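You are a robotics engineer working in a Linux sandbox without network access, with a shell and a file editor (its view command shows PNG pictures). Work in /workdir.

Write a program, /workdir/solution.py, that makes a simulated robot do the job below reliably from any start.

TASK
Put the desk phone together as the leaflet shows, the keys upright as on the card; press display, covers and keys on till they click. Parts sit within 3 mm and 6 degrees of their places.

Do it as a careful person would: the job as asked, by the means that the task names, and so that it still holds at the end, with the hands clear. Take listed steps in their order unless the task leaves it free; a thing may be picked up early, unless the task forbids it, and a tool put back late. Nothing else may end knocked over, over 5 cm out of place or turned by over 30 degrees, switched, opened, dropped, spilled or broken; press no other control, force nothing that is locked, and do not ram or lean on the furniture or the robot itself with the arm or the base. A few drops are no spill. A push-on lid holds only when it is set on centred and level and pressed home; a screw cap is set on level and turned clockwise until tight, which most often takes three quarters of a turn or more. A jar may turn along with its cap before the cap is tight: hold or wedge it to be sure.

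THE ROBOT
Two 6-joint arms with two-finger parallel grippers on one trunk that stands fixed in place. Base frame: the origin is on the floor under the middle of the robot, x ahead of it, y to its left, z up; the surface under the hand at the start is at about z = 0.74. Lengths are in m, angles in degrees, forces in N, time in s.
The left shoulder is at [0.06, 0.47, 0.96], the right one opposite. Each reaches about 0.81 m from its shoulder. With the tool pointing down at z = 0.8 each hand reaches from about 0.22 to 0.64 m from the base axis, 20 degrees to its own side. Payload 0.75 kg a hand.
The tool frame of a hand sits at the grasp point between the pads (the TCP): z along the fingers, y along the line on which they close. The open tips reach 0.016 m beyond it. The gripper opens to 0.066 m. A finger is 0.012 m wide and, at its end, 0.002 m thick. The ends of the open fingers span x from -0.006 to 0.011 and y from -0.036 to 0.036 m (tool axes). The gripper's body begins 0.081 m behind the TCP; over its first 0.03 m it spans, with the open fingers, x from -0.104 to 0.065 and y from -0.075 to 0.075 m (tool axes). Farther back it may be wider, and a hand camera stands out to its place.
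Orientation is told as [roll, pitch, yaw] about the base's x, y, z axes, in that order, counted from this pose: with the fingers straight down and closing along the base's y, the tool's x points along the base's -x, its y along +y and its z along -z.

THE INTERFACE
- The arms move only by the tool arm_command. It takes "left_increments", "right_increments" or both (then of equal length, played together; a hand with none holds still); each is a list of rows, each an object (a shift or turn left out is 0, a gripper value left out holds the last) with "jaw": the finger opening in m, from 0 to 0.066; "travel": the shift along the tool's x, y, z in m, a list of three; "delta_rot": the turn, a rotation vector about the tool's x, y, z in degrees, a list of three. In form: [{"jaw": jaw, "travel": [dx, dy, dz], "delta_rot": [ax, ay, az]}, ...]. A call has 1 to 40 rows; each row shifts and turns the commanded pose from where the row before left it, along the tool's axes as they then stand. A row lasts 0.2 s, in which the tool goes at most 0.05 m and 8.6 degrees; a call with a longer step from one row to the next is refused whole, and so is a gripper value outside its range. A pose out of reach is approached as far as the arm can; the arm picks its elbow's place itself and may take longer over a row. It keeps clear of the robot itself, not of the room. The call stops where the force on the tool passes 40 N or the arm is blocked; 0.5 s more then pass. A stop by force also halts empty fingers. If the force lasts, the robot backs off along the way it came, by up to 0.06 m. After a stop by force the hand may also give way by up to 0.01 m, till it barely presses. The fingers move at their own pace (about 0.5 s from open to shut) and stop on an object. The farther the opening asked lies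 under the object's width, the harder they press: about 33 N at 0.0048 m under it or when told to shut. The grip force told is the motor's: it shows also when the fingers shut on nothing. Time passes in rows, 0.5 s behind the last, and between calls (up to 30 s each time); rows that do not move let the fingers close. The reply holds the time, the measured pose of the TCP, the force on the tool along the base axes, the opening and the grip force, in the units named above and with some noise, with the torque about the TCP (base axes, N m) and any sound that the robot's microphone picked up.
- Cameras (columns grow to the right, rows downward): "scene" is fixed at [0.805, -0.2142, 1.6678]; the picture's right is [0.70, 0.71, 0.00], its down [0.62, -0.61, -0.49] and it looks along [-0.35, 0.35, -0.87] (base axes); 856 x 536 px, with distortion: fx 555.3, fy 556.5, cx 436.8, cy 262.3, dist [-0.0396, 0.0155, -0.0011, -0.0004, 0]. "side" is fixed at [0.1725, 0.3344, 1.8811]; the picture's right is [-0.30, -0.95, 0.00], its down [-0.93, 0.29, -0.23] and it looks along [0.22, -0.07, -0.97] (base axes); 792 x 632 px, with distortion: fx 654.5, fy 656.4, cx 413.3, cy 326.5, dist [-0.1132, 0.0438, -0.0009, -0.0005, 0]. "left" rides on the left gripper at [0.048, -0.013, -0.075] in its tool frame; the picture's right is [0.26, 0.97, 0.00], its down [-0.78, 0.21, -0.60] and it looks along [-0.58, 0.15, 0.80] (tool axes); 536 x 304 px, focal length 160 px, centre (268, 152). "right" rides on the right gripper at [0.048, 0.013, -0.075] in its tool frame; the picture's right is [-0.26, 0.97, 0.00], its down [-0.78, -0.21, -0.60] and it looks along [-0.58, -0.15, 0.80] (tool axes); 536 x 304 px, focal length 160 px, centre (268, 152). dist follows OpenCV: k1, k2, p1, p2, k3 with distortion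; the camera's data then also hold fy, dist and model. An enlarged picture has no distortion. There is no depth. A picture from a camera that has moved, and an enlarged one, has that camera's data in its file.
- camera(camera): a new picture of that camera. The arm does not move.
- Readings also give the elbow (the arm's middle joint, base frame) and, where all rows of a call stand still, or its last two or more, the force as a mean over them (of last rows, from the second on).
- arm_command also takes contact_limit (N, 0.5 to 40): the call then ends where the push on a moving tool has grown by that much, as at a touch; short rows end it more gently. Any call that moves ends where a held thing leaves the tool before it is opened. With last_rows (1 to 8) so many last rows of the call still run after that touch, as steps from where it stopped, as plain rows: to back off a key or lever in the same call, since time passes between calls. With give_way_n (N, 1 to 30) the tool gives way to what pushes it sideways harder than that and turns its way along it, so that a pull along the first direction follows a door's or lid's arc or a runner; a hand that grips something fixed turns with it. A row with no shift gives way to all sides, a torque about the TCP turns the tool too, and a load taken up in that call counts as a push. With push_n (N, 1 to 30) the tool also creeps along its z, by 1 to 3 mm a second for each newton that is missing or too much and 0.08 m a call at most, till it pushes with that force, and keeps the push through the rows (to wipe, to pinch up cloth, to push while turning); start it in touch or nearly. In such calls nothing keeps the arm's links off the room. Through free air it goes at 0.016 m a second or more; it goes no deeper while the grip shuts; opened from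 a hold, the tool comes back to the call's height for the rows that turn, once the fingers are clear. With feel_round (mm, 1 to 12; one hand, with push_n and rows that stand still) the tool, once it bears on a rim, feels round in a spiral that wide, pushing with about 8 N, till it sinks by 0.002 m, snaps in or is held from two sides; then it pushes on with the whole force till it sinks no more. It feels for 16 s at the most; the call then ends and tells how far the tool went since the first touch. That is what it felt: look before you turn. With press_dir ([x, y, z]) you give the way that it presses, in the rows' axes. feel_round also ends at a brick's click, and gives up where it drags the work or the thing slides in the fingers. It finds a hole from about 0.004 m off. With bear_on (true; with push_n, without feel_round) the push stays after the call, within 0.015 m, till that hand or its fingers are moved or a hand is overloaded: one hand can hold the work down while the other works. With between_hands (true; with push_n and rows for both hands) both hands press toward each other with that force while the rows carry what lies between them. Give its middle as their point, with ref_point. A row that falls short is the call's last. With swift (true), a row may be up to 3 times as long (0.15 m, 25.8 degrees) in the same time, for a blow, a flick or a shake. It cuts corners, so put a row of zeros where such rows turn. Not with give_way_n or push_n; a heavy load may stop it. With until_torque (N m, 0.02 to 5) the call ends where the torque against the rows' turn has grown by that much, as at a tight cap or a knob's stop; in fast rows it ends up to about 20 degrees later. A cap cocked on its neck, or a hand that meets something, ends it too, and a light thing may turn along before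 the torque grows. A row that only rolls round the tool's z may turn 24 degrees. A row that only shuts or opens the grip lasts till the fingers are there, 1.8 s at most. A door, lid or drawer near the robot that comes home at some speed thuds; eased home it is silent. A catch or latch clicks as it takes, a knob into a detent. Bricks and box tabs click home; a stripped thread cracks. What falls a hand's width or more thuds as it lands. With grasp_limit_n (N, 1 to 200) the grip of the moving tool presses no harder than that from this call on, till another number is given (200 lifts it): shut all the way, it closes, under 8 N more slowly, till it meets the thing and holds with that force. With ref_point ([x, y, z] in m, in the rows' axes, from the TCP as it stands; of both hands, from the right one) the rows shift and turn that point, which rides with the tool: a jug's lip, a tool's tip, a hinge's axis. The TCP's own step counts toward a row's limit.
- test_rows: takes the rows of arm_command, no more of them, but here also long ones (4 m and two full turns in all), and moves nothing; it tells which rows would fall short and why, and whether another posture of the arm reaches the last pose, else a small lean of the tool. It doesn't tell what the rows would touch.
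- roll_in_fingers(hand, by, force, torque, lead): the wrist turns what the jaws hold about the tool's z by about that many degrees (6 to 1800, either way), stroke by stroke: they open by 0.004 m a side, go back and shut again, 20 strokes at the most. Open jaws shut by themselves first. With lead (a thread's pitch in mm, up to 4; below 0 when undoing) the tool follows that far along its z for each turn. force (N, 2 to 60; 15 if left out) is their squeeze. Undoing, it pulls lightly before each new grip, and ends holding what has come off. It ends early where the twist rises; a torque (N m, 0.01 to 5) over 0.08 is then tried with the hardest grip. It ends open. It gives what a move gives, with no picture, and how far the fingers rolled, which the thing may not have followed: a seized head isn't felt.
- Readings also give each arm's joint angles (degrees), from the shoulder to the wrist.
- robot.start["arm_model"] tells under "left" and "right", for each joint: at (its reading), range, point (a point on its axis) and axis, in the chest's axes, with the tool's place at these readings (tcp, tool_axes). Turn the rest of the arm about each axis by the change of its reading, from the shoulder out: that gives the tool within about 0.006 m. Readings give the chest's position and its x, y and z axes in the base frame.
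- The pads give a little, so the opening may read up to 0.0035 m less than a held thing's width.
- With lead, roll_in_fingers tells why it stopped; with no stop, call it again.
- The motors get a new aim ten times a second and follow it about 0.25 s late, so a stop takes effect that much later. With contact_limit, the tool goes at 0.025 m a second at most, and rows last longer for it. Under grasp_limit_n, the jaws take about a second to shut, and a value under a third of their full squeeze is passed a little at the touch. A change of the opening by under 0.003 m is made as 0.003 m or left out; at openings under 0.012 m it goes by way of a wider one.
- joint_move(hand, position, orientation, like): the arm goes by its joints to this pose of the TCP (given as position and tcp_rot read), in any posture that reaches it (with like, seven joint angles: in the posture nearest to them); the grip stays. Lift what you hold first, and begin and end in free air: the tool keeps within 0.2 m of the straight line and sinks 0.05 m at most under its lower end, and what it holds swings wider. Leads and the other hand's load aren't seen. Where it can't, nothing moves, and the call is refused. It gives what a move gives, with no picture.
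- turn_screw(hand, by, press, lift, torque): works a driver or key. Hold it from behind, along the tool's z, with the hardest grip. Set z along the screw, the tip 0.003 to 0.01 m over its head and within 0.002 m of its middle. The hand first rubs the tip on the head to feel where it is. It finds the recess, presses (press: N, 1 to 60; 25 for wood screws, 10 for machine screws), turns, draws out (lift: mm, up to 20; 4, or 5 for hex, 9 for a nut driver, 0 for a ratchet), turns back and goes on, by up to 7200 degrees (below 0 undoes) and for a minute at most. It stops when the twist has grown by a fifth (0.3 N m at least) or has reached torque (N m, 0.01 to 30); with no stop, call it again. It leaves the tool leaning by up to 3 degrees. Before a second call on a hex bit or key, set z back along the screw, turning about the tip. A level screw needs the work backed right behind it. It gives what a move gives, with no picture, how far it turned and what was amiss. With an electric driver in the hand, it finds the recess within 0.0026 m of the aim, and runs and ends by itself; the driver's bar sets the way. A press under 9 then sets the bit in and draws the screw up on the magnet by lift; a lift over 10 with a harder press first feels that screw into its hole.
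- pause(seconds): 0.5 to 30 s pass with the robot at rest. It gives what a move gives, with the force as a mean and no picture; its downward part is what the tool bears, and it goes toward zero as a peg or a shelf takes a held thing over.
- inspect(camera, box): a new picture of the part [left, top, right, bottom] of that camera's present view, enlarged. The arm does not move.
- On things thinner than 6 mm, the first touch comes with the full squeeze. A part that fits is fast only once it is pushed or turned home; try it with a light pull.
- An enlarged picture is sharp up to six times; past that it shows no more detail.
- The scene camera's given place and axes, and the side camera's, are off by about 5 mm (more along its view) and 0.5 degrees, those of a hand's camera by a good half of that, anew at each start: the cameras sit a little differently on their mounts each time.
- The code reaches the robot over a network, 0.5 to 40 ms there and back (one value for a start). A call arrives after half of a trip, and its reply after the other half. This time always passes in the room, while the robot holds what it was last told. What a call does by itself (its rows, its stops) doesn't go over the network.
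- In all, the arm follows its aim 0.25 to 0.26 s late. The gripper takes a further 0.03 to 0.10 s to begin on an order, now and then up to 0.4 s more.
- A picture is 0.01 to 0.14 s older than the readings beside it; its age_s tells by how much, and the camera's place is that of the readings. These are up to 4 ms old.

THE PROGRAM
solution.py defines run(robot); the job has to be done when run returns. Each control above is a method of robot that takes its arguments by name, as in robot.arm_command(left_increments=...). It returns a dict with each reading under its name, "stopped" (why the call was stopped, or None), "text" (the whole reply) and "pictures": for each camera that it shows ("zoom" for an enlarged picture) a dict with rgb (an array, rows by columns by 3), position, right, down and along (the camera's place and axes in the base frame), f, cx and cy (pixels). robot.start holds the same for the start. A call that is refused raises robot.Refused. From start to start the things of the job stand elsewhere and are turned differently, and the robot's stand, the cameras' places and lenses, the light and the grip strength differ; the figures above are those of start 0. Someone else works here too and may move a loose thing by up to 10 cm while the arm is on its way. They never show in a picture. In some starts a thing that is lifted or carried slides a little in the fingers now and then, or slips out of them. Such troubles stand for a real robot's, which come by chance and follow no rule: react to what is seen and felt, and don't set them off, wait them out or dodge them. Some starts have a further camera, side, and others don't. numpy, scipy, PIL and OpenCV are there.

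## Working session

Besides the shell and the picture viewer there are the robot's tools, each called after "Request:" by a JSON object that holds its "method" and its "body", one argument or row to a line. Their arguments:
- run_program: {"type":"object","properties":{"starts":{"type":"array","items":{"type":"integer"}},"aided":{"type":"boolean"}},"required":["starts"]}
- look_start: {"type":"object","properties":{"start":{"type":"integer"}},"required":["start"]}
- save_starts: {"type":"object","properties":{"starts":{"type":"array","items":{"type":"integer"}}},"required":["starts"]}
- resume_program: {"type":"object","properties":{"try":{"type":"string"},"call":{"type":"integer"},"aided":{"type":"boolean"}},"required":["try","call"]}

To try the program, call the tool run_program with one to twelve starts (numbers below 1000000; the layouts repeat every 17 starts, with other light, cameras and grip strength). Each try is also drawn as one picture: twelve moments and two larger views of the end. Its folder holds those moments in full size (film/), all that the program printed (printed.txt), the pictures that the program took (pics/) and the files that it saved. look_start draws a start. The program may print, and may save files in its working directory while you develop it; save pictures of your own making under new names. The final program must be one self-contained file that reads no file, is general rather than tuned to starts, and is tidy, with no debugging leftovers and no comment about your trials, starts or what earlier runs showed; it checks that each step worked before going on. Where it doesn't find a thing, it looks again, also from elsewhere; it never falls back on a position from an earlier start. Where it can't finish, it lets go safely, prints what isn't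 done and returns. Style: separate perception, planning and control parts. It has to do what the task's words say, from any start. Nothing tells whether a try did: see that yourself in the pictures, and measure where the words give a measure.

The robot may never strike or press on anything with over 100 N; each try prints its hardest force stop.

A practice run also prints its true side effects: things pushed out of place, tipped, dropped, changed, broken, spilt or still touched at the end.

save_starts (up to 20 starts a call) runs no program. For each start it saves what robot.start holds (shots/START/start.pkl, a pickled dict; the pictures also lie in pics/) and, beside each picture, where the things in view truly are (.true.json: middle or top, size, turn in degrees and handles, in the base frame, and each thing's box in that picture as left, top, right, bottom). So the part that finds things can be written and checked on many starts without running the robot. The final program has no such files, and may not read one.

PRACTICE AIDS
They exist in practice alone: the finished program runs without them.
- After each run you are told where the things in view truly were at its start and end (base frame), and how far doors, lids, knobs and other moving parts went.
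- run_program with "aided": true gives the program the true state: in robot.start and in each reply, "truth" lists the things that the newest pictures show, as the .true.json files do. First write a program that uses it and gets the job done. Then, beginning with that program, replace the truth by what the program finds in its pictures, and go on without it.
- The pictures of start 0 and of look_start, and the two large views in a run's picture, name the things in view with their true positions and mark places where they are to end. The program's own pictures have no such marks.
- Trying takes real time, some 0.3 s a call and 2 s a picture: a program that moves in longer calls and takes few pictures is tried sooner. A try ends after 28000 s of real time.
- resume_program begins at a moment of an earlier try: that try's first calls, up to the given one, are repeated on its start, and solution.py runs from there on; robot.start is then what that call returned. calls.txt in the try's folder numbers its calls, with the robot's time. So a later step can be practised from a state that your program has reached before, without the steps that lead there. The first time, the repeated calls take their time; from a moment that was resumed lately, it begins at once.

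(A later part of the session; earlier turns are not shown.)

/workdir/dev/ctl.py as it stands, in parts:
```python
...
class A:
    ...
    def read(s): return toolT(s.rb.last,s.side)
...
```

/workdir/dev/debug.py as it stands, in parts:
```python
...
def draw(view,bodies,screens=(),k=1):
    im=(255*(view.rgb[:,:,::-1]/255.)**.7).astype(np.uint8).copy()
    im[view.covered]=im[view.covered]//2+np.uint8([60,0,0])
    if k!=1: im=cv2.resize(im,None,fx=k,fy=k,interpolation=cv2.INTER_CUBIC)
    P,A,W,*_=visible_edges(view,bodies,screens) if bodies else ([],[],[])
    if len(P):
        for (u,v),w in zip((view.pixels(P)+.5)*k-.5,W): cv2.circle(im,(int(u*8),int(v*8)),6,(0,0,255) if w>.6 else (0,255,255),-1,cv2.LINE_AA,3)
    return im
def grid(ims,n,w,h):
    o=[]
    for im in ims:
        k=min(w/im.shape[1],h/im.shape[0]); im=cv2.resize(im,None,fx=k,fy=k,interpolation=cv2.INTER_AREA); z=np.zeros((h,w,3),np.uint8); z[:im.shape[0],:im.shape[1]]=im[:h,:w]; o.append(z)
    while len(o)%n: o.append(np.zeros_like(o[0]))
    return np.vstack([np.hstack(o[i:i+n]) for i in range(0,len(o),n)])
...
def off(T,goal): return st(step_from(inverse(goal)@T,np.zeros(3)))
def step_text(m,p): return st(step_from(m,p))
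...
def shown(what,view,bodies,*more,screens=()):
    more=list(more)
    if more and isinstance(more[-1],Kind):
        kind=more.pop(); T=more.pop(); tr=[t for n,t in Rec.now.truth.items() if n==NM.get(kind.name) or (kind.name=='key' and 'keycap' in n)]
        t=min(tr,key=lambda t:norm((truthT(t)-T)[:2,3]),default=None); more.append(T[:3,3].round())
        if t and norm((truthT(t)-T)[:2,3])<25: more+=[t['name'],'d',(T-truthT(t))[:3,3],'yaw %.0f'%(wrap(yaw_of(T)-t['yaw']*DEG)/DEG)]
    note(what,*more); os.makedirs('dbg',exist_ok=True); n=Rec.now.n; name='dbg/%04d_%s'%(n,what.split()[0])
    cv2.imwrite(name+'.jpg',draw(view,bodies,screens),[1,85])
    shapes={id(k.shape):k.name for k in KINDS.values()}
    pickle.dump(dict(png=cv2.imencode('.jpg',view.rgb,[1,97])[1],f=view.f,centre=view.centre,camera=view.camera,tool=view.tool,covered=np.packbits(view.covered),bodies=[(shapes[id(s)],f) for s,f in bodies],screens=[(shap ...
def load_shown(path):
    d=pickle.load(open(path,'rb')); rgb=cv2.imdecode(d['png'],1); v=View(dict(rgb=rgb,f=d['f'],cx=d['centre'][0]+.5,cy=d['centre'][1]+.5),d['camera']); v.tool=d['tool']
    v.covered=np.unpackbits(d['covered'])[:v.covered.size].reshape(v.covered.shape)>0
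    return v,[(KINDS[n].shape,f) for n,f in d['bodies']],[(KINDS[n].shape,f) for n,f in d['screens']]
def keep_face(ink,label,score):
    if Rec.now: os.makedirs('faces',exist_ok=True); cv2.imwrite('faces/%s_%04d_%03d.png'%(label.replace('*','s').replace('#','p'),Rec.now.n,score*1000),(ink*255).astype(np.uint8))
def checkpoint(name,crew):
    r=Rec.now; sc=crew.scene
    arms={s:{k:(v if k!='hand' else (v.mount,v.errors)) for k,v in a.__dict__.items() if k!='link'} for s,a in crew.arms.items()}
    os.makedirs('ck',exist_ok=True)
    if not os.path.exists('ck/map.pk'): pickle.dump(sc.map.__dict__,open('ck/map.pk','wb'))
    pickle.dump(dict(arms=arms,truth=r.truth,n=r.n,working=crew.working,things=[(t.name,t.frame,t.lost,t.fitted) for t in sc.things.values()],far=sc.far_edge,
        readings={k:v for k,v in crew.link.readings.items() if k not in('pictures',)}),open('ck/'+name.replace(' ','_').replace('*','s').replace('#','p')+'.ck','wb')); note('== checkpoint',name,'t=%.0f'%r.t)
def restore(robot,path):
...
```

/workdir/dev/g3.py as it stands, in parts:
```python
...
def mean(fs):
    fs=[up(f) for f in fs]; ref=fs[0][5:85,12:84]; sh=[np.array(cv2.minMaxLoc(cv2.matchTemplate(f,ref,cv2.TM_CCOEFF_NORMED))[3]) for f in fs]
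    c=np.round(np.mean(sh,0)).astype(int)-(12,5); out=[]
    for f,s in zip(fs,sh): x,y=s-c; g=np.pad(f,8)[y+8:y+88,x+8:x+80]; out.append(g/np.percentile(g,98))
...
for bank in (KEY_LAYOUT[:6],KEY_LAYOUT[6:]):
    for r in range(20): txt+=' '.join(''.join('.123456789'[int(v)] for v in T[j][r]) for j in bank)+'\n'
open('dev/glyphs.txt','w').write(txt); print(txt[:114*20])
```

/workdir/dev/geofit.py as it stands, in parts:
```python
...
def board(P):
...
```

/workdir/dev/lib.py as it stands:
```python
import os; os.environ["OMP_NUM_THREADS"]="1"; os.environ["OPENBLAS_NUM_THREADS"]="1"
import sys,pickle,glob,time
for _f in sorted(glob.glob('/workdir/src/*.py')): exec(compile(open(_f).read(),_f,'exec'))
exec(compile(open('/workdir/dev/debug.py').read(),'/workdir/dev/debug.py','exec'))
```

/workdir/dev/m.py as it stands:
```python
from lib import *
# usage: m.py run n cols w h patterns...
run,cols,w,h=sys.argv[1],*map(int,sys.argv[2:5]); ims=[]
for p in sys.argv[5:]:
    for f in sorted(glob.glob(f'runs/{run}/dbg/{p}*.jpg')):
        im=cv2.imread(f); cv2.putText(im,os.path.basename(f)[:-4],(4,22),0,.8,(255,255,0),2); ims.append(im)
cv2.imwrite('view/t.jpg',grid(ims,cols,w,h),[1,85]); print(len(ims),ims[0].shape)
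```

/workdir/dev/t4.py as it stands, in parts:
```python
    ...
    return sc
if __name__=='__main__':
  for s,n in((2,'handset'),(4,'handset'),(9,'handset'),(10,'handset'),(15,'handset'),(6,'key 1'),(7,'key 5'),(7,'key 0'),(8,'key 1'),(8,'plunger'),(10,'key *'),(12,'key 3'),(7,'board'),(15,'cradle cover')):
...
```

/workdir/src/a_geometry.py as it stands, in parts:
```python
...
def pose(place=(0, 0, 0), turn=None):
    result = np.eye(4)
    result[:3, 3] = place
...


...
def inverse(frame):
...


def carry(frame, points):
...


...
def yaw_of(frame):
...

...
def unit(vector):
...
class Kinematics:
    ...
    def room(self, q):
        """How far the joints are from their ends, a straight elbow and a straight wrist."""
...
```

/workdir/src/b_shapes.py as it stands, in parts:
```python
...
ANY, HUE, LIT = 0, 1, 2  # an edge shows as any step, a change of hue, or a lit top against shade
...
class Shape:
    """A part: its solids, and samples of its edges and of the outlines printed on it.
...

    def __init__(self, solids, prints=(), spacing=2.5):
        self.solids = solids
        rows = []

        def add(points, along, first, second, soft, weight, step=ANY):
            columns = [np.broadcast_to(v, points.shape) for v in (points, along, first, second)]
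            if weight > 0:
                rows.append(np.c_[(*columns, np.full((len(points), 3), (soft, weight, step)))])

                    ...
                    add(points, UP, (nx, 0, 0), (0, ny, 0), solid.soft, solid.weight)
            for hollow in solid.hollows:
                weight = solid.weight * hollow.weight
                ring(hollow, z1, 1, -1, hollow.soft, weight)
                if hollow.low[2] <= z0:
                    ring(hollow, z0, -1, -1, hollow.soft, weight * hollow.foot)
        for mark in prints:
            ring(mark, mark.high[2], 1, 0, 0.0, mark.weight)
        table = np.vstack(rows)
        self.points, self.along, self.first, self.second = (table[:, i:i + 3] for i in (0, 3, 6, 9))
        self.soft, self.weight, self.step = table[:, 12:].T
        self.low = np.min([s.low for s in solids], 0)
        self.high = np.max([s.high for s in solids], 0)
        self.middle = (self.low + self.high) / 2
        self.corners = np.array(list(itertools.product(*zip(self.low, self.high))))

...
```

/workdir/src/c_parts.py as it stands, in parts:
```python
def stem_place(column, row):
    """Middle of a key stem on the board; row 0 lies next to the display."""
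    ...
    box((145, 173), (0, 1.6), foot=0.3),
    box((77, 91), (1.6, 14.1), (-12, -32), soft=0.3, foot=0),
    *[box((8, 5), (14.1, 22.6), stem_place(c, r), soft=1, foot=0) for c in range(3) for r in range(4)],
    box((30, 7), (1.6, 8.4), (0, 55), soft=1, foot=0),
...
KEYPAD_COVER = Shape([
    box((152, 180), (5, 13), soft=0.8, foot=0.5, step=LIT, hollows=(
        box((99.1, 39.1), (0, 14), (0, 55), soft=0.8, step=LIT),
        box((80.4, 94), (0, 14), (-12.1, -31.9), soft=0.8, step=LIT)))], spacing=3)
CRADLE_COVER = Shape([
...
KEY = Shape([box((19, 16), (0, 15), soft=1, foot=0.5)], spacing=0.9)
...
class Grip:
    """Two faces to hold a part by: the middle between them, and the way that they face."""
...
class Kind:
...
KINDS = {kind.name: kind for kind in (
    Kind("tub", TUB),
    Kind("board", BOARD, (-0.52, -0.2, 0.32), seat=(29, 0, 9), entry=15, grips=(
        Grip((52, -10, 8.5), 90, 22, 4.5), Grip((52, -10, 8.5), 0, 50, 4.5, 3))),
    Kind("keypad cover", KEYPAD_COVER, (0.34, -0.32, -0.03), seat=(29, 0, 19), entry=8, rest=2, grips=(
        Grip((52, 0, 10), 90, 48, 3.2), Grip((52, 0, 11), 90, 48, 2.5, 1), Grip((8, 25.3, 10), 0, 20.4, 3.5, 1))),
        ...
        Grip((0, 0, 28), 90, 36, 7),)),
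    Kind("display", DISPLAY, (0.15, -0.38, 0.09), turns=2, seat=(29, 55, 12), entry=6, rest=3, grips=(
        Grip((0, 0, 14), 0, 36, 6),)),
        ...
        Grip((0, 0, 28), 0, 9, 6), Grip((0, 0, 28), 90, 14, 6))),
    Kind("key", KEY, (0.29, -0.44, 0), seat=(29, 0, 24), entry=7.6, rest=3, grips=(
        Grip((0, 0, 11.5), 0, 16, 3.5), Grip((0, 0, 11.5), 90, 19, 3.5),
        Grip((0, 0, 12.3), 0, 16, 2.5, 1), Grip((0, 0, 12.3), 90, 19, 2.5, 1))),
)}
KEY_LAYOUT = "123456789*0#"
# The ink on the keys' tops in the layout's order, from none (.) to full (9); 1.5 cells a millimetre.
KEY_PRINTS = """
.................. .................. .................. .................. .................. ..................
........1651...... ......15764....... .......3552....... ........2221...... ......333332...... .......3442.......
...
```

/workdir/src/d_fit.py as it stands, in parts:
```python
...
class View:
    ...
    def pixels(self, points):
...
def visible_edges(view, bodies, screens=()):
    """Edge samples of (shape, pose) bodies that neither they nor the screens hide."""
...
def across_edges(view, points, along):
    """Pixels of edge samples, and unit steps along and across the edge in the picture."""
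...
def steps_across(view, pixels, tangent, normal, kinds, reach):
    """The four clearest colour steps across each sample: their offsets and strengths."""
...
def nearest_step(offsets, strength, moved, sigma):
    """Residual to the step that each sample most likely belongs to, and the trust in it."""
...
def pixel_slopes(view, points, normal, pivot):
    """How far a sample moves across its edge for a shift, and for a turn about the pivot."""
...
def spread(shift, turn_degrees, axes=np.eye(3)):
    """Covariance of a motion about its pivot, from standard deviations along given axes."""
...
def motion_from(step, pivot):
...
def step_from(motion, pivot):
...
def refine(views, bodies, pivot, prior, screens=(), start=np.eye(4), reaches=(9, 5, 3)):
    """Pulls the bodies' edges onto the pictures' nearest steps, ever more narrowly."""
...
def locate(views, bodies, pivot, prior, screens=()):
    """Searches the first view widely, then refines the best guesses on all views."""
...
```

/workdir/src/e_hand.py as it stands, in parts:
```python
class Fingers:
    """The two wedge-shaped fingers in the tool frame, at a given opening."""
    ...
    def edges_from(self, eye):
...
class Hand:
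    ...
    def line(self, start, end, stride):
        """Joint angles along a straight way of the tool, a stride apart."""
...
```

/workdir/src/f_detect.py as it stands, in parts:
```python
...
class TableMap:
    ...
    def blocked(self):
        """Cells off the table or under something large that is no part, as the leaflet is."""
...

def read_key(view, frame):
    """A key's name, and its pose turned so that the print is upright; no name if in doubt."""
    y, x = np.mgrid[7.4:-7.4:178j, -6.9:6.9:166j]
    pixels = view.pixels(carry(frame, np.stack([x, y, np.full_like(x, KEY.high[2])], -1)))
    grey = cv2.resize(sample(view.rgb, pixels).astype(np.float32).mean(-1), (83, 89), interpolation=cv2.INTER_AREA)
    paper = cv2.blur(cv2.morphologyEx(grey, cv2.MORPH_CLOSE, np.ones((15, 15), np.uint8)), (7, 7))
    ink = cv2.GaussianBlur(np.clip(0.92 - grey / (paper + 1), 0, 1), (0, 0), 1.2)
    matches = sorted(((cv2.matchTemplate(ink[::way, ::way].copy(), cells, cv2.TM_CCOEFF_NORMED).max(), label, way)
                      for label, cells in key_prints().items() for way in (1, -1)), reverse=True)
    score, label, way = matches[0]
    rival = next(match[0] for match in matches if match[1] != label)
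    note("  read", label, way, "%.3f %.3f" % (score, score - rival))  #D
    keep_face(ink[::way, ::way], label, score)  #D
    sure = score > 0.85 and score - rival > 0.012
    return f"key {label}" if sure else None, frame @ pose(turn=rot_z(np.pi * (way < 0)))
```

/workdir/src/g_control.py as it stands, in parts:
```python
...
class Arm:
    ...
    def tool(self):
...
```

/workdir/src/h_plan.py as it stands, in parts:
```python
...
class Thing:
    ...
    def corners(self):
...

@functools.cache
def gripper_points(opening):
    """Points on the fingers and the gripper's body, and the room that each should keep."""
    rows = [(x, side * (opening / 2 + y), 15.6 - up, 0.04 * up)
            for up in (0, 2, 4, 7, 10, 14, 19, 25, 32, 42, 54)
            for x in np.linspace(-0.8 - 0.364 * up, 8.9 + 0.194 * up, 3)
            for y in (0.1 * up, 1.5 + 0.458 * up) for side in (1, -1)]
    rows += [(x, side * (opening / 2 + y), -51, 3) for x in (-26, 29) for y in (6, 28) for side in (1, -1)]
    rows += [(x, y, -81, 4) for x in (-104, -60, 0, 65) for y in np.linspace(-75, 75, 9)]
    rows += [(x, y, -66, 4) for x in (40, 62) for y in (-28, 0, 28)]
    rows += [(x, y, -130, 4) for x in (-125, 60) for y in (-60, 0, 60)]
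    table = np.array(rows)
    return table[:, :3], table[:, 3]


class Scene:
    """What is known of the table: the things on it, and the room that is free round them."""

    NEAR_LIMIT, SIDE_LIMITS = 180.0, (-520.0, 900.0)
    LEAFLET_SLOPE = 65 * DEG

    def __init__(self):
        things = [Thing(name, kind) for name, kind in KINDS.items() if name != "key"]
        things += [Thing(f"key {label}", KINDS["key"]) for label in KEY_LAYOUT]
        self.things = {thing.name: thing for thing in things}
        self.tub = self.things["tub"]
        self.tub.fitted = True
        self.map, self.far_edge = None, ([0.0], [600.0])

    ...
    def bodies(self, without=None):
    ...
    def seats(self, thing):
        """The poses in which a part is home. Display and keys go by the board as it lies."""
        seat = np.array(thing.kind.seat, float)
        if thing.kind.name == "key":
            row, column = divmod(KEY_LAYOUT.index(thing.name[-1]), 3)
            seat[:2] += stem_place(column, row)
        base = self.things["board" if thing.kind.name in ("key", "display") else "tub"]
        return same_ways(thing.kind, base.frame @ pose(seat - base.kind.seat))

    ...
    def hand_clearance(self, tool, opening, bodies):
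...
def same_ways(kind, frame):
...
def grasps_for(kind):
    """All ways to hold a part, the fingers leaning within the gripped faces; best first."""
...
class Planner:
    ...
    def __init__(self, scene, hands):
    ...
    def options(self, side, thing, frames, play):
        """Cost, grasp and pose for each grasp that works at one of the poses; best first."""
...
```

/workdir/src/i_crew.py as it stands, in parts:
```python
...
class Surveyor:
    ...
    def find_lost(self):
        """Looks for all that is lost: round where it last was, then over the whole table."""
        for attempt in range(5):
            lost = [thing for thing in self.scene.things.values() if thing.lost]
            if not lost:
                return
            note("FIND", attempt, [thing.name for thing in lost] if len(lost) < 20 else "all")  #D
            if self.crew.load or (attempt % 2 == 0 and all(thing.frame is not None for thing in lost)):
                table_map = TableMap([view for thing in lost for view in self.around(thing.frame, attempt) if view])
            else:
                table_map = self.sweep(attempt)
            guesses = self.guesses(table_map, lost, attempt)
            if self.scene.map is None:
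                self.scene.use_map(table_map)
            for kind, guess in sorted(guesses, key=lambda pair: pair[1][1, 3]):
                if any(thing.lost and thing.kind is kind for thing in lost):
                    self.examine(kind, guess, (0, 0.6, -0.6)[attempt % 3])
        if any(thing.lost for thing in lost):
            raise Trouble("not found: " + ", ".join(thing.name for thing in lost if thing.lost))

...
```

View /workdir/view/t.jpg

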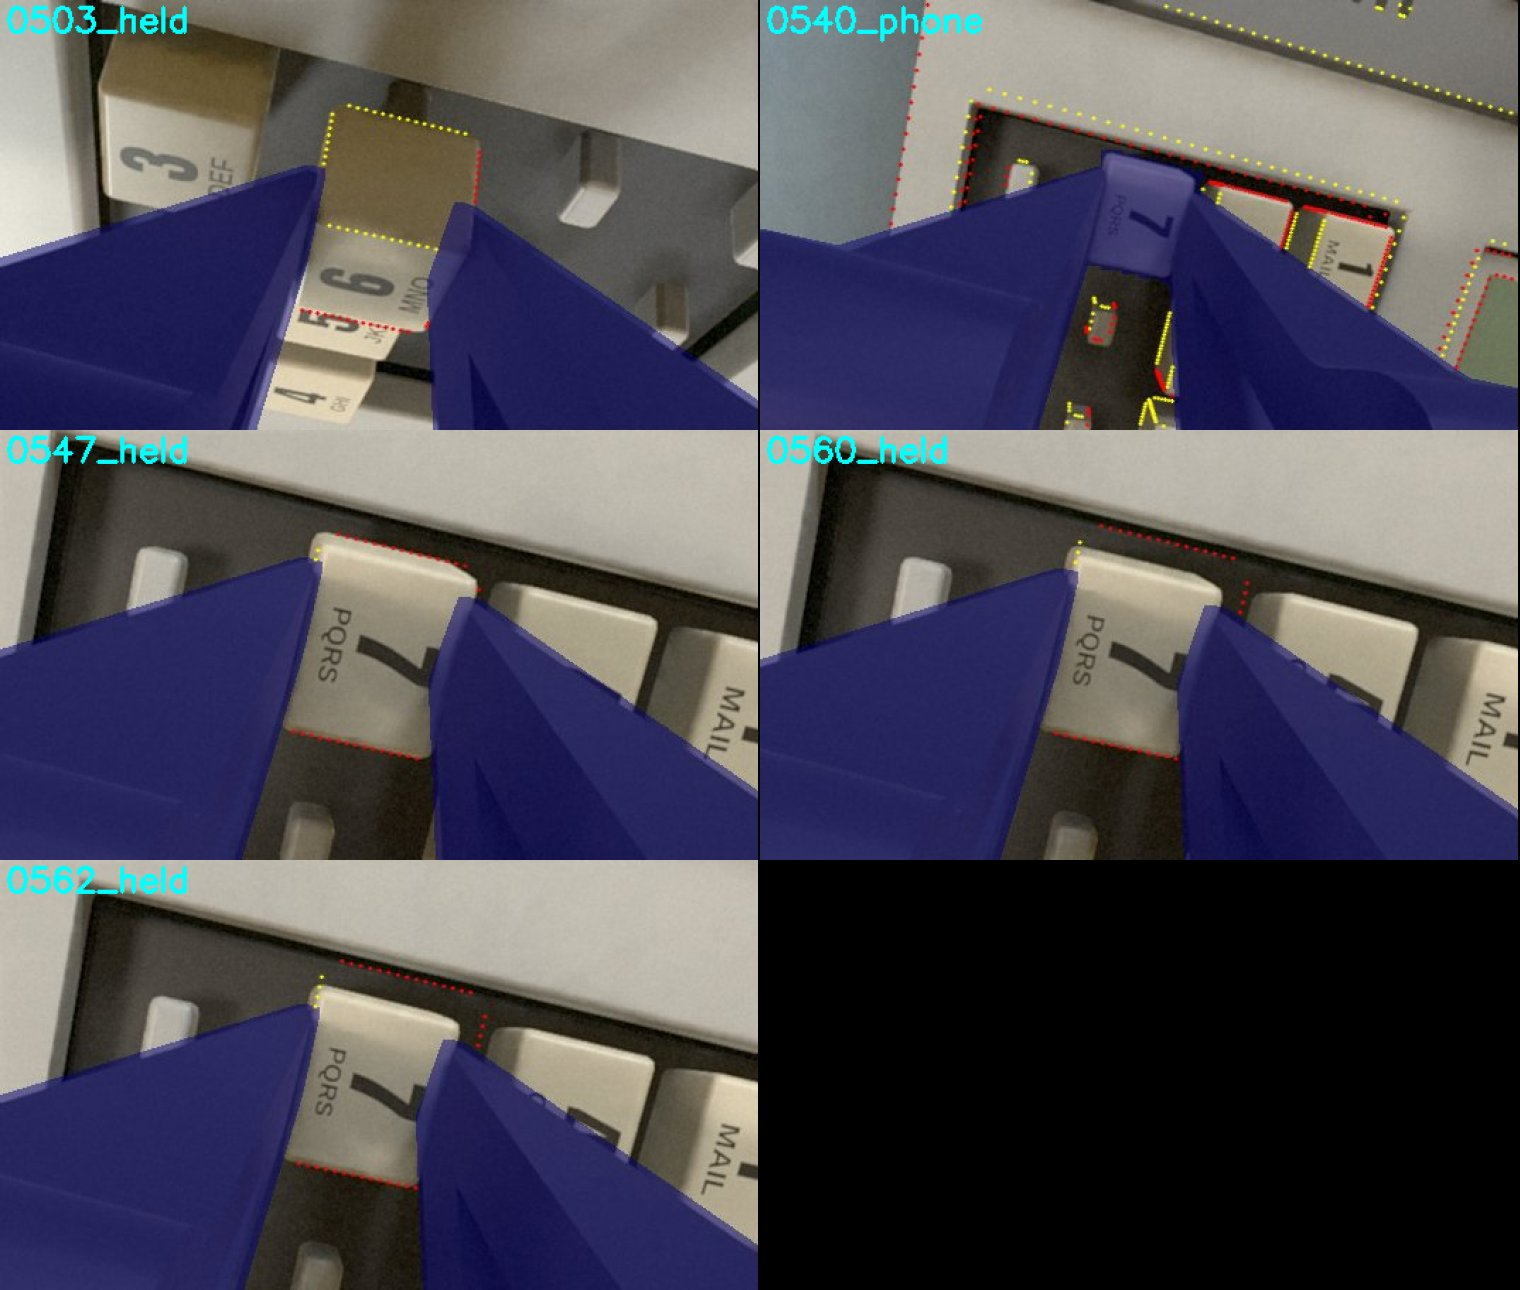

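```bash
cd /workdir; cat > dev/g4.py <<'E'
from lib import *
T={}
for k in KEY_LAYOUT:
    n=k.replace('*','s').replace('#','p'); fs=[cv2.imread(f,0).astype(np.float32)/255 for f in glob.glob(f'runs/*/faces/{n}_*.png') if int(f[-7:-4])>965]
    if k in '*#': fs+=[f[::-1,::-1].copy() for f in fs]
    ref=key_prints()[k]; P=[np.pad(f,6) for f in fs]; sh=[]
    for f in P:
        r=cv2.matchTemplate(f,ref,cv2.TM_CCOEFF_NORMED); x,y=cv2.minMaxLoc(r)[3]; q=lambda a,b,c:.5*(a-c)/(a-2*b+c); sh.append((x+q(*r[y,x-1:x+2]),y+q(*r[y-1:y+2,x])))
    sh=np.array(sh); c=np.median(sh,0); mid=np.array([(95-1)/2,(101-1)/2])
    out=[cv2.getRectSubPix(f,(72,80),tuple(mid+s-c)) for f,s in zip(P,sh)]; m=np.median([g/np.percentile(g,99) for g in out],0).astype(np.float32)
    m=np.clip(1.5*m-.5*cv2.GaussianBlur(m,(0,0),2),0,1)
    T[k]=np.clip(np.round(9.3*cv2.resize(m,(18,20),interpolation=cv2.INTER_AREA)-.1),0,9); print(k,len(fs),(c-(11.5,10.5))/6,'sd',sh.std(0)/6)
txt=''
for bank in (KEY_LAYOUT[:6],KEY_LAYOUT[6:]):
    for r in range(20): txt+=' '.join(''.join('.123456789'[int(v)] for v in T[j][r]) for j in bank)+'\n'
s=open('src/c_parts.py').read(); a=s.index('KEY_PRINTS = """\n')+17; b=s.index('"""',a); open('src/c_parts.py','w').write(s[:a]+txt+s[b:])
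E
python3 dev/g4.py
python3 - <<'E'
p='/workdir/src/b_shapes.py'; s=open(p).read()
s=s.replace("def __init__(self, solids, prints=(), spacing=2.5):","def __init__(self, solids, prints=(), spacing=2.5, strokes=()):")
s=s.replace('''        table = np.vstack(rows)
''','''        for points, along in strokes:
            add(points, along, UP, UP, 0.0, 0.8, LIT)
        table = np.vstack(rows)
''')
open(p,'w').write(s)
p='/workdir/src/c_parts.py'; s=open(p).read()
a=s.index('KEY_LAYOUT ='); tail=s[a:]; s=s[:a]
s=s.replace('''    Kind("key", KEY, (0.29, -0.44, 0), seat=(29, 0, 24), entry=7.6, rest=3, grips=(
        Grip((0, 0, 11.5), 0, 16, 3.5), Grip((0, 0, 11.5), 90, 19, 3.5),
        Grip((0, 0, 12.3), 0, 16, 2.5, 1), Grip((0, 0, 12.3), 90, 19, 2.5, 1))),
)}
''','''    Kind("key", KEY, (0.29, -0.44, 0), entry=7, rest=2, grips=(
        Grip((0, 0, 11.5), 0, 16, 3.5), Grip((0, 0, 11.5), 90, 19, 3.5),
        Grip((0, 0, 12.3), 0, 16, 2.5, 1), Grip((0, 0, 12.3), 90, 19, 2.5, 1))),
)}
''')
s+=tail+'''

@functools.cache
def key_prints():
    """Each key's ink, 6 pixels a millimetre."""
    rows = [line.split() for line in KEY_PRINTS.replace(".", "0").strip().splitlines()]
    prints = [column for bank in (rows[:20], rows[20:]) for column in zip(*bank)]
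    return {label: cv2.resize(np.float32([list(row) for row in cells]), None, fx=4, fy=4, interpolation=cv2.INTER_CUBIC)
            for label, cells in zip(KEY_LAYOUT, prints)}


def printed_key(label):
    """The kind of one key: the outline of its digit shows as edges, and it has its own stem."""
    ink, strokes = cv2.resize(key_prints()[label], None, fx=3, fy=3), []
    for contour in cv2.findContours((ink > 4.4).astype(np.uint8), cv2.RETR_LIST, cv2.CHAIN_APPROX_NONE)[0]:
        flat = (contour[:, 0] + 0.5 - np.array(ink.shape[::-1]) / 2) * (1, -1) / 18
        points = np.c_[flat, np.full(len(flat), KEY.high[2])]
        if flat[:, 1].max() > -2.5:
            strokes.append((points[::13], unit(np.roll(points, 4, 0) - np.roll(points, -4, 0))[::13]))
    row, column = divmod(KEY_LAYOUT.index(label), 3)
    return replace(KINDS["key"], shape=Shape(KEY.solids, spacing=0.9, strokes=strokes), turns=1 if label.isdigit() else 2,
                   seat=np.add(KINDS["board"].seat, (*stem_place(column, row), 16)))


PARTS = {name: kind for name, kind in KINDS.items() if name != "key"}
PARTS.update({f"key {label}": printed_key(label) for label in KEY_LAYOUT})
'''
open(p,'w').write(s)
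p='/workdir/src/f_detect.py'; s=open(p).read()
a=s.index('@functools.cache\ndef key_prints'); b=s.index('def read_key'); s=s[:a]+s[b:]; open(p,'w').write(s)
p='/workdir/src/h_plan.py'; s=open(p).read()
s=s.replace('''        things = [Thing(name, kind) for name, kind in KINDS.items() if name != "key"]
        things += [Thing(f"key {label}", KINDS["key"]) for label in KEY_LAYOUT]
        self.things = {thing.name: thing for thing in things}
''','''        self.things = {name: Thing(name, kind) for name, kind in PARTS.items()}
''')
s=s.replace('''        seat = np.array(thing.kind.seat, float)
        if thing.kind.name == "key":
            row, column = divmod(KEY_LAYOUT.index(thing.name[-1]), 3)
            seat[:2] += stem_place(column, row)
''','')
s=s.replace("pose(seat - base.kind.seat)","pose(np.subtract(thing.kind.seat, base.kind.seat))")
open(p,'w').write(s)
p='/workdir/src/i_crew.py'; s=open(p).read()
s=s.replace("thing.kind is kind","thing.kind.name == kind.name"); open(p,'w').write(s)
p='/workdir/dev/debug.py'; s=open(p).read()
s=s.replace("shapes={id(k.shape):k.name for k in KINDS.values()}","shapes={id(k.shape):n for n,k in {**KINDS,**PARTS}.items()}")
s=s.replace("return v,[(KINDS[n].shape,f) for n,f in d['bodies']],[(KINDS[n].shape,f) for n,f in d['screens']]","K={**KINDS,**PARTS}; v.names=[n for n,f in d['bodies']]\n    return v,[(K[n].shape,f) for n,f in d['bodies']],[(K[n].shape,f) for n,f in d['screens']]")
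open(p,'w').write(s)
E
cat > dev/k1.py <<'E'
from lib import *
ims=[]
for n in (537,540,547,550,553,560,562):
    v,B,S=load_shown(f'runs/018_start14/dbg/{n:04d}_held.pkl')
    if n==537: held0=inverse(v.tool)@B[0][1]@inverse(motion_from(np.array([1,-.2,2.8,0,-4*DEG,0]),np.zeros(3)))
    sh=PARTS['key 7'].shape; T=v.tool@held0
    fit=locate([v],[(sh,T)],carry(v.tool,Fingers.TIP),spread((3,.5,3),(.8,6,.8),v.tool)); print(n,round(fit.support,2),off(fit.motion@T,T))
    ims.append(draw(v,[(sh,fit.motion@T)]))
cv2.imwrite('view/t.jpg',grid(ims[::2],2,536,304))
E
python3 dev/k1.py
```

```text
1 4 [-0.1  0.1] sd [0.1 0.2]
2 3 [0.1 0.1] sd [0.2 0.1]
3 4 [-0.1  0.1] sd [0.1 0.1]
4 5 [-0.1 -0. ] sd [0.1 0.2]
5 4 [-0.  -0.1] sd [0.  0.1]
6 4 [ 0. -0.] sd [0.2 0. ]
7 4 [0.1 0. ] sd [0.2 0.1]
8 3 [ 0. -0.] sd [0.1 0. ]
9 3 [0.1 0.1] sd [0.2 0.2]
* 2 [0. 0.] sd [0.3 0. ]
0 3 [0.1 0.1] sd [0.  0.1]
# 8 [0. 0.] sd [0.3 0.2]
537 0.8 [0.6 0.1 -0.1|-0.0 1.5 0.0]
540 0.81 [0.7 0.0 0.2|-0.0 0.9 0.1]
547 0.85 [0.4 -0.1 0.4|0.0 1.7 0.1]
550 0.84 [0.7 0.0 -0.2|-0.0 1.0 0.1]
553 0.82 [0.6 0.1 0.6|-0.0 1.0 -0.0]
560 0.84 [0.4 -0.1 0.7|-0.0 1.6 0.1]
562 0.85 [0.8 -0.1 0.5|0.0 -0.3 -0.0]
```

View /workdir/view/t.jpg

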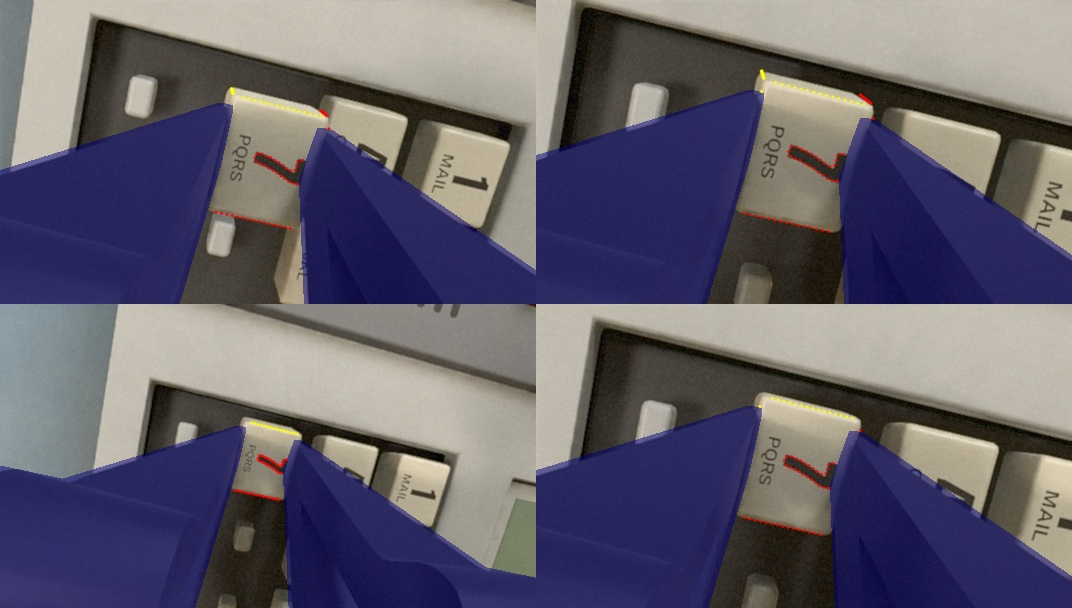

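```bash
cd /workdir; cat > dev/k2.py <<'E'
from lib import *
import collections
R=collections.defaultdict(list)
order=['board','speaker','plunger','display','cradle cover','keypad cover']+['key '+k for k in KEY_LAYOUT]+['handset']
files=sorted(glob.glob('runs/018_start1/dbg/*_SEAT.pkl'))
for i,f in enumerate(files):
    if i<3: continue
    v,B,S=load_shown(f); board=[T for s,T in S if s is BOARD][0]; tub=board@pose(-np.array(KINDS['board'].seat,float))
    P={n:tub@pose(PARTS[n].seat) for n in ['tub']+order[:i+1]}
    if 'key #' in P: pass
    bod=lambda n:(PARTS[n].shape,P[n]); others=lambda n:[bod(m) for m in P if m!=n]
    fit=locate([v],[bod('board')],carry(P['board'],(-12,-32,20)),spread((2,2,1.5),(.5,.5,1)),others('board')); 
    txt='%s board %.2f n%d %s'%(order[i],fit.support,fit.samples,step_text(fit.motion,carry(P['board'],(-12,-32,20))))
    P={n:fit.motion@T for n,T in P.items()}
    if fit.samples>90:
      for n in P:
        if n in('board','speaker'): continue
        ft=locate([v],[bod(n)],carry(P[n],PARTS[n].shape.middle),spread((1.5,1.5,1.5),(.05,.05,.3)),others(n))
        if ft.samples>25: R[n[:4] if n.startswith('key ') else n].append(np.r_[step_from(inverse(P[n])@ft.motion@P[n],np.zeros(3))[:3],ft.support])
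    print(txt)
np.set_printoptions(precision=2)
for n,r in R.items(): print(n,len(r),np.median(r,0),np.std(r,0))
E
python3 dev/k2.py; python3 dev/m.py 018_start1 2 760 430 '06[0-2]*_SEAT' '082*_SEAT' '081*_held'
```

```text
display board 0.80 n414 [0.4 0.0 0.6|-0.1 -0.2 -0.3]
cradle cover board 0.79 n226 [0.1 0.6 1.3|-0.2 0.4 -0.1]
keypad cover board 0.83 n220 [-0.1 -0.4 0.1|0.1 0.1 0.3]
key 1 board 0.75 n202 [0.6 0.8 1.3|-0.2 0.1 -0.5]
key 2 board 0.76 n202 [0.5 1.0 1.9|-0.0 0.1 0.2]
key 3 board 0.81 n140 [0.2 -0.4 0.7|-0.0 0.2 0.0]
key 4 board 0.78 n116 [0.5 0.3 1.3|-0.3 0.0 0.3]
key 5 board 0.72 n96 [0.7 -0.3 1.6|0.0 0.1 0.5]
key 6 board 0.76 n94 [-0.3 0.1 1.4|-0.3 0.2 0.9]
key 7 board 0.81 n141 [-0.2 -0.2 1.7|-0.2 0.2 0.8]
key 8 board 0.74 n117 [0.5 0.1 1.8|-0.1 0.1 0.5]
key 9 board 0.78 n58 [-0.3 0.5 1.1|-0.2 0.1 0.4]
key * board 0.75 n77 [1.3 -0.1 0.3|-0.4 -0.1 0.5]
key 0 board 0.79 n52 [-0.4 0.2 -0.1|-0.0 0.1 0.3]
key # board 0.66 n24 [1.1 0.3 0.4|0.0 -0.0 -0.3]
handset board 0.86 n21 [-0.6 -1.3 -0.1|0.0 0.0 0.0]
tub 2 [ 0.2  -0.61 -0.38  0.76] [0.36 0.26 0.21 0.02]
plunger 3 [ 0.57 -0.05 -0.2   0.81] [0.11 0.01 0.28 0.01]
display 7 [-0.11 -0.76 -0.71  0.86] [0.38 0.44 0.27 0.01]
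cradle cover 6 [ 0.17 -0.21 -0.36  0.85] [0.38 0.34 0.45 0.07]
keypad cover 9 [ 0.12  0.04 -1.99  0.84] [0.44 0.43 0.78 0.02]
key  35 [ 0.03 -0.54  0.4   0.82] [0.5  0.35 0.57 0.02]
5 (304, 536, 3)
```

```bash
cd /workdir; cat > dev/k3.py <<'E'
from lib import *
# joint refinement of model numbers on saved pictures
P0=dict(stem_top=22.6,stem_x=8,stem_y=5,blk_top=14.1,blk_x=77,blk_y=91,cx=-12,cy=-32,bx=-12,by=-32,px=26,py=23,
 key_z=16,disp_z=3,disp_y=55,cov_z=10,w1x=99.1,w1y=39.1,w1c=55,w2x=80.4,w2y=94,w2cx=-12.1,w2cy=-31.9,cov_x=152,cov_y=180,cr_z=10,key_x=19,key_y=16)
def model(p,names):
    st=lambda c,r:(p['cx']+p['px']*(c-1),p['cy']+p['py']*(1.5-r))
    out=[]
    for n in names:
        T=pose(np.subtract(PARTS[n].seat,KINDS['board'].seat)); sh=PARTS[n].shape
        if n=='board': sh=Shape([BOARD.solids[0],box((p['blk_x'],p['blk_y']),(1.6,p['blk_top']),(p['bx'],p['by']),soft=.3,foot=0),*[box((p['stem_x'],p['stem_y']),(p['blk_top'],p['stem_top']),st(c,r),soft=1,foot=0) for c in range(3) for r in range(4)],*BOARD.solids[14:]],spacing=3)
        if n=='keypad cover':
            sh=Shape([box((p['cov_x'],p['cov_y']),(5,13),soft=.8,foot=.5,step=LIT,hollows=(box((p['w1x'],p['w1y']),(0,14),(0,p['w1c']),soft=.8,step=LIT),box((p['w2x'],p['w2y']),(0,14),(p['w2cx'],p['w2cy']),soft=.8,step=LIT)))],spacing=3); T[2,3]=p['cov_z']
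        if n=='cradle cover': T[2,3]=p['cr_z']
        if n=='display': T[1,3]=p['disp_y']; T[2,3]=p['disp_z']
        if n.startswith('key '): r,c=divmod(KEY_LAYOUT.index(n[-1]),3); T[:3,3]=(*st(c,r),p['key_z'])
        out.append((sh,T))
    return out
order=['board','speaker','plunger','display','cradle cover','keypad cover']+['key '+k for k in KEY_LAYOUT]+['handset']
data=[]
for run in sys.argv[1:]:
    done=[]; log=open(f'runs/{run}/log.txt').read().split('\n'); cps=[(int(l.split()[0]),l.split('checkpoint ')[1].split(' t=')[0]) for l in log if 'checkpoint' in l]
    for f in sorted(glob.glob(f'runs/{run}/dbg/*_phone.pkl')):
        n=int(os.path.basename(f)[:4]); v,B,S=load_shown(f)
        if 'board' not in v.names or (run.endswith('14') and n>530): continue
        names=['tub']+[m for c,m in cps if c<n and m!='survey' and not(run=='018_start14' and m=='key 2')]; cur=[m for c,m in cps if c>=n][0]
        if S: names.append(cur)
        data.append([v,[m for m in names if m!='speaker'],B[v.names.index('board')][1]])
p=dict(P0); keys=list(p); print(len(data))
for it in range(3):
    H=np.eye(len(keys))/1.**2; g=np.array([P0[k]-p[k] for k in keys])/1.; sup=[]
    allm=['tub']+order; M=dict(zip(allm,model(p,allm))); MD=[dict(zip(allm,model({**p,k:p[k]+1e-3},allm))) for k in keys]
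    for d in data:
        v,names,T=d; bodies=[(M[n][0],T@M[n][1]) for n in names]; piv=carry(T,(0,0,20))
        fit=refine([v],bodies,piv,spread(2,.4),reaches=(6,4)); d[2]=T=fit.motion@T; bodies=[(M[n][0],T@M[n][1]) for n in names]; sup.append(fit.support)
        pts,al,w,kinds,ids=visible_edges(v,bodies); px,tg,nr=across_edges(v,pts,al); o,s=steps_across(v,px,tg,nr,kinds,4); miss,tr=nearest_step(o,s,np.zeros(len(px)),1.5)
        J=np.zeros((len(px),len(keys)))
        for j,md in enumerate(MD):
            q=pts.copy()
            for b,n in enumerate(names):
                sh,L=md[n]; m=ids[:,0]==b
                if m.any() and (sh is not M[n][0] or (L!=M[n][1]).any()) and len(sh.points)==len(M[n][0].points): q[m]=carry(T@L,sh.edges_from(carry(inverse(T@L),v.eye))[0][ids[m,1]])
            J[:,j]=((v.pixels(q)-px)*nr).sum(1)/1e-3
        A=pixel_slopes(v,pts,nr,piv); W=w*tr/20; AA=(A.T*W)@A+np.linalg.inv(spread(2,.3)); AJ=(A.T*W)@J
        H+=(J.T*W)@J-AJ.T@np.linalg.solve(AA,AJ); g+=(J.T*W)@miss-AJ.T@np.linalg.solve(AA,(A.T*W)@miss)
    dx=np.linalg.solve(H,g); p={k:p[k]+x for k,x in zip(keys,dx)}; print(it,'support %.3f'%np.mean(sup),flush=True)
print(' '.join('%s=%.2f(%+.1f)'%(k,p[k],p[k]-P0[k]) for k in keys))
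E
time python3 dev/k3.py 018_start1 018_start14
```

```text
104
0 support 0.733
1 support 0.762
2 support 0.765
stem_top=23.16(+0.6) stem_x=8.04(+0.0) stem_y=5.29(+0.3) blk_top=14.94(+0.8) blk_x=77.42(+0.4) blk_y=91.16(+0.2) cx=-12.06(-0.1) cy=-32.01(-0.0) bx=-11.95(+0.0) by=-32.12(-0.1) px=25.82(-0.2) py=22.84(-0.2) key_z=15.62(-0.4) disp_z=2.44(-0.6) disp_y=54.45(-0.5) cov_z=10.71(+0.7) w1x=98.57(-0.5) w1y=38.73(-0.4) w1c=54.55(-0.4) w2x=79.15(-1.2) w2y=93.05(-0.9) w2cx=-12.27(-0.2) w2cy=-31.81(+0.1) cov_x=150.57(-1.4) cov_y=179.38(-0.6) cr_z=9.83(-0.2) key_x=19.00(+0.0) key_y=16.00(+0.0)
real	0m54.399s
user	0m51.228s
sys	0m3.142s
```

```bash
cd /workdir; sed -i "s|H=np.eye(len(keys))/1.\*\*2; g=np.array(\[P0\[k\]-p\[k\] for k in keys\])/1.;|pw=np.array([1e6 if k in('px','py','cov_z','cr_z','cx','cy') else 1 for k in keys]); H=np.diag(pw*1.); g=pw*np.array([P0[k]-p[k] for k in keys]);|" dev/k3.py; python3 dev/k3.py 018_start1 018_start14
```

```text
104
0 support 0.733
1 support 0.761
2 support 0.762
stem_top=22.59(-0.0) stem_x=8.07(+0.1) stem_y=5.31(+0.3) blk_top=14.55(+0.4) blk_x=77.62(+0.6) blk_y=91.46(+0.5) cx=-12.00(-0.0) cy=-32.00(+0.0) bx=-11.94(+0.1) by=-32.12(-0.1) px=26.00(-0.0) py=23.00(-0.0) key_z=15.00(-1.0) disp_z=1.96(-1.0) disp_y=54.71(-0.3) cov_z=10.00(+0.0) w1x=98.73(-0.4) w1y=38.80(-0.3) w1c=54.94(-0.1) w2x=79.58(-0.8) w2y=93.56(-0.4) w2cx=-12.23(-0.1) w2cy=-31.82(+0.1) cov_x=151.38(-0.6) cov_y=180.05(+0.0) cr_z=10.00(-0.0) key_x=19.00(+0.0) key_y=16.00(+0.0)
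```

```bash
cd /workdir; python3 - <<'E'
p='/workdir/src/c_parts.py'; s=open(p).read()
s=s.replace("box((77, 91), (1.6, 14.1), (-12, -32)","box((77.4, 91.3), (1.6, 14.4), (-12, -32)").replace("box((8, 5), (14.1, 22.6)","box((8, 5.3), (14.4, 22.6)")
s=s.replace("box((99.1, 39.1), (0, 14), (0, 55)","box((98.8, 38.8), (0, 14), (0, 55)").replace("box((80.4, 94), (0, 14), (-12.1, -31.9)","box((79.8, 93.7), (0, 14), (-12.1, -31.9)").replace("box((152, 180), (5, 13)","box((151.7, 180), (5, 13)")
s=s.replace("seat=(29, 55, 12), entry=6, rest=3","seat=(29, 55, 11.3), entry=6.5, rest=2").replace("(*stem_place(column, row), 16)","(*stem_place(column, row), 15.2)").replace("entry=7, rest=2","entry=7.4, rest=2")
open(p,'w').write(s)
E
cat > dev/p1.py <<'E'
from lib import *
def picture(sc,extra=()):
    m=sc.map; im=np.zeros(m.taken.shape+(3,),np.uint8); im[...]=(255*(1-.5*m.taken))[...,None]; im[m.blocked()]=(120,120,220); im=cv2.resize(im,None,fx=3,fy=3,interpolation=cv2.INTER_NEAREST)
    px=lambda p:tuple(int(v) for v in (p[:2]-m.LOW)[::-1])
    for t in sc.things.values():
        if t.frame is not None: cv2.polylines(im,[np.array([px(p) for p in t.corners[[0,2,6,4]]])],True,(0,120,0),1); cv2.putText(im,t.name[-1] if t.name[:4]=='key ' else '',px(t.frame[:3,3]),0,.5,(0,0,255),1)
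    for y,x in zip(*sc.far_edge): cv2.circle(im,px(np.array([x,y])),1,(255,0,0),-1)
    cv2.imwrite('view/t.jpg',im)
if __name__=='__main__':
    job=restore(None,sys.argv[1]); sc=job.scene; P=job.crew.planner; t=sc.things[sys.argv[2]]; print(t.frame[:3,3],yaw_of(t.frame)/DEG); picture(sc)
    for side in P.hands:
        e=P.options(side,t,sc.seats(t),1.5); s=P.options(side,t,same_ways(t.kind,t.frame),3); print(side,len(e),len(s))
        R=[(P.hands[side].room(t.frame@g.tool)/DEG,sc.hand_clearance(t.frame@g.tool,g.width+6,sc.bodies(t)),sc.hand_clearance(t.frame@g.tool,g.width+4,[t.body]),g.width,np.arcsin(g.tool[2,0])/DEG) for g in grasps_for(t.kind)]
        print(np.array(sorted(R,reverse=True)[:6]))
E
python3 dev/p1.py runs/018_start14/ck/key_1.ck 'key 2'
```

```text
[696.8 133.  740. ] -130.83002399676792
left 64 0
[[  2.1   1.4   2.   19.  -44. ]
 [  1.6  -0.1   2.   19.  -44. ]
 [ -1.3   8.2   2.   19.    0. ]
 [ -1.3   6.9   2.   16.    0. ]
 [ -1.3 -23.3 -23.3  16.    0. ]
 [ -1.3 -24.  -24.   19.    0. ]]
right 0 0
[[ -1.4   6.9   2.   16.    0. ]
 [ -1.4   8.2   2.   19.    0. ]
 [ -1.4 -24.  -24.   19.    0. ]
 [ -1.4 -23.3 -23.3  16.    0. ]
 [ -1.5   6.2   2.   16.    0. ]
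 [ -1.5   7.5   2.   19.    0. ]]
```

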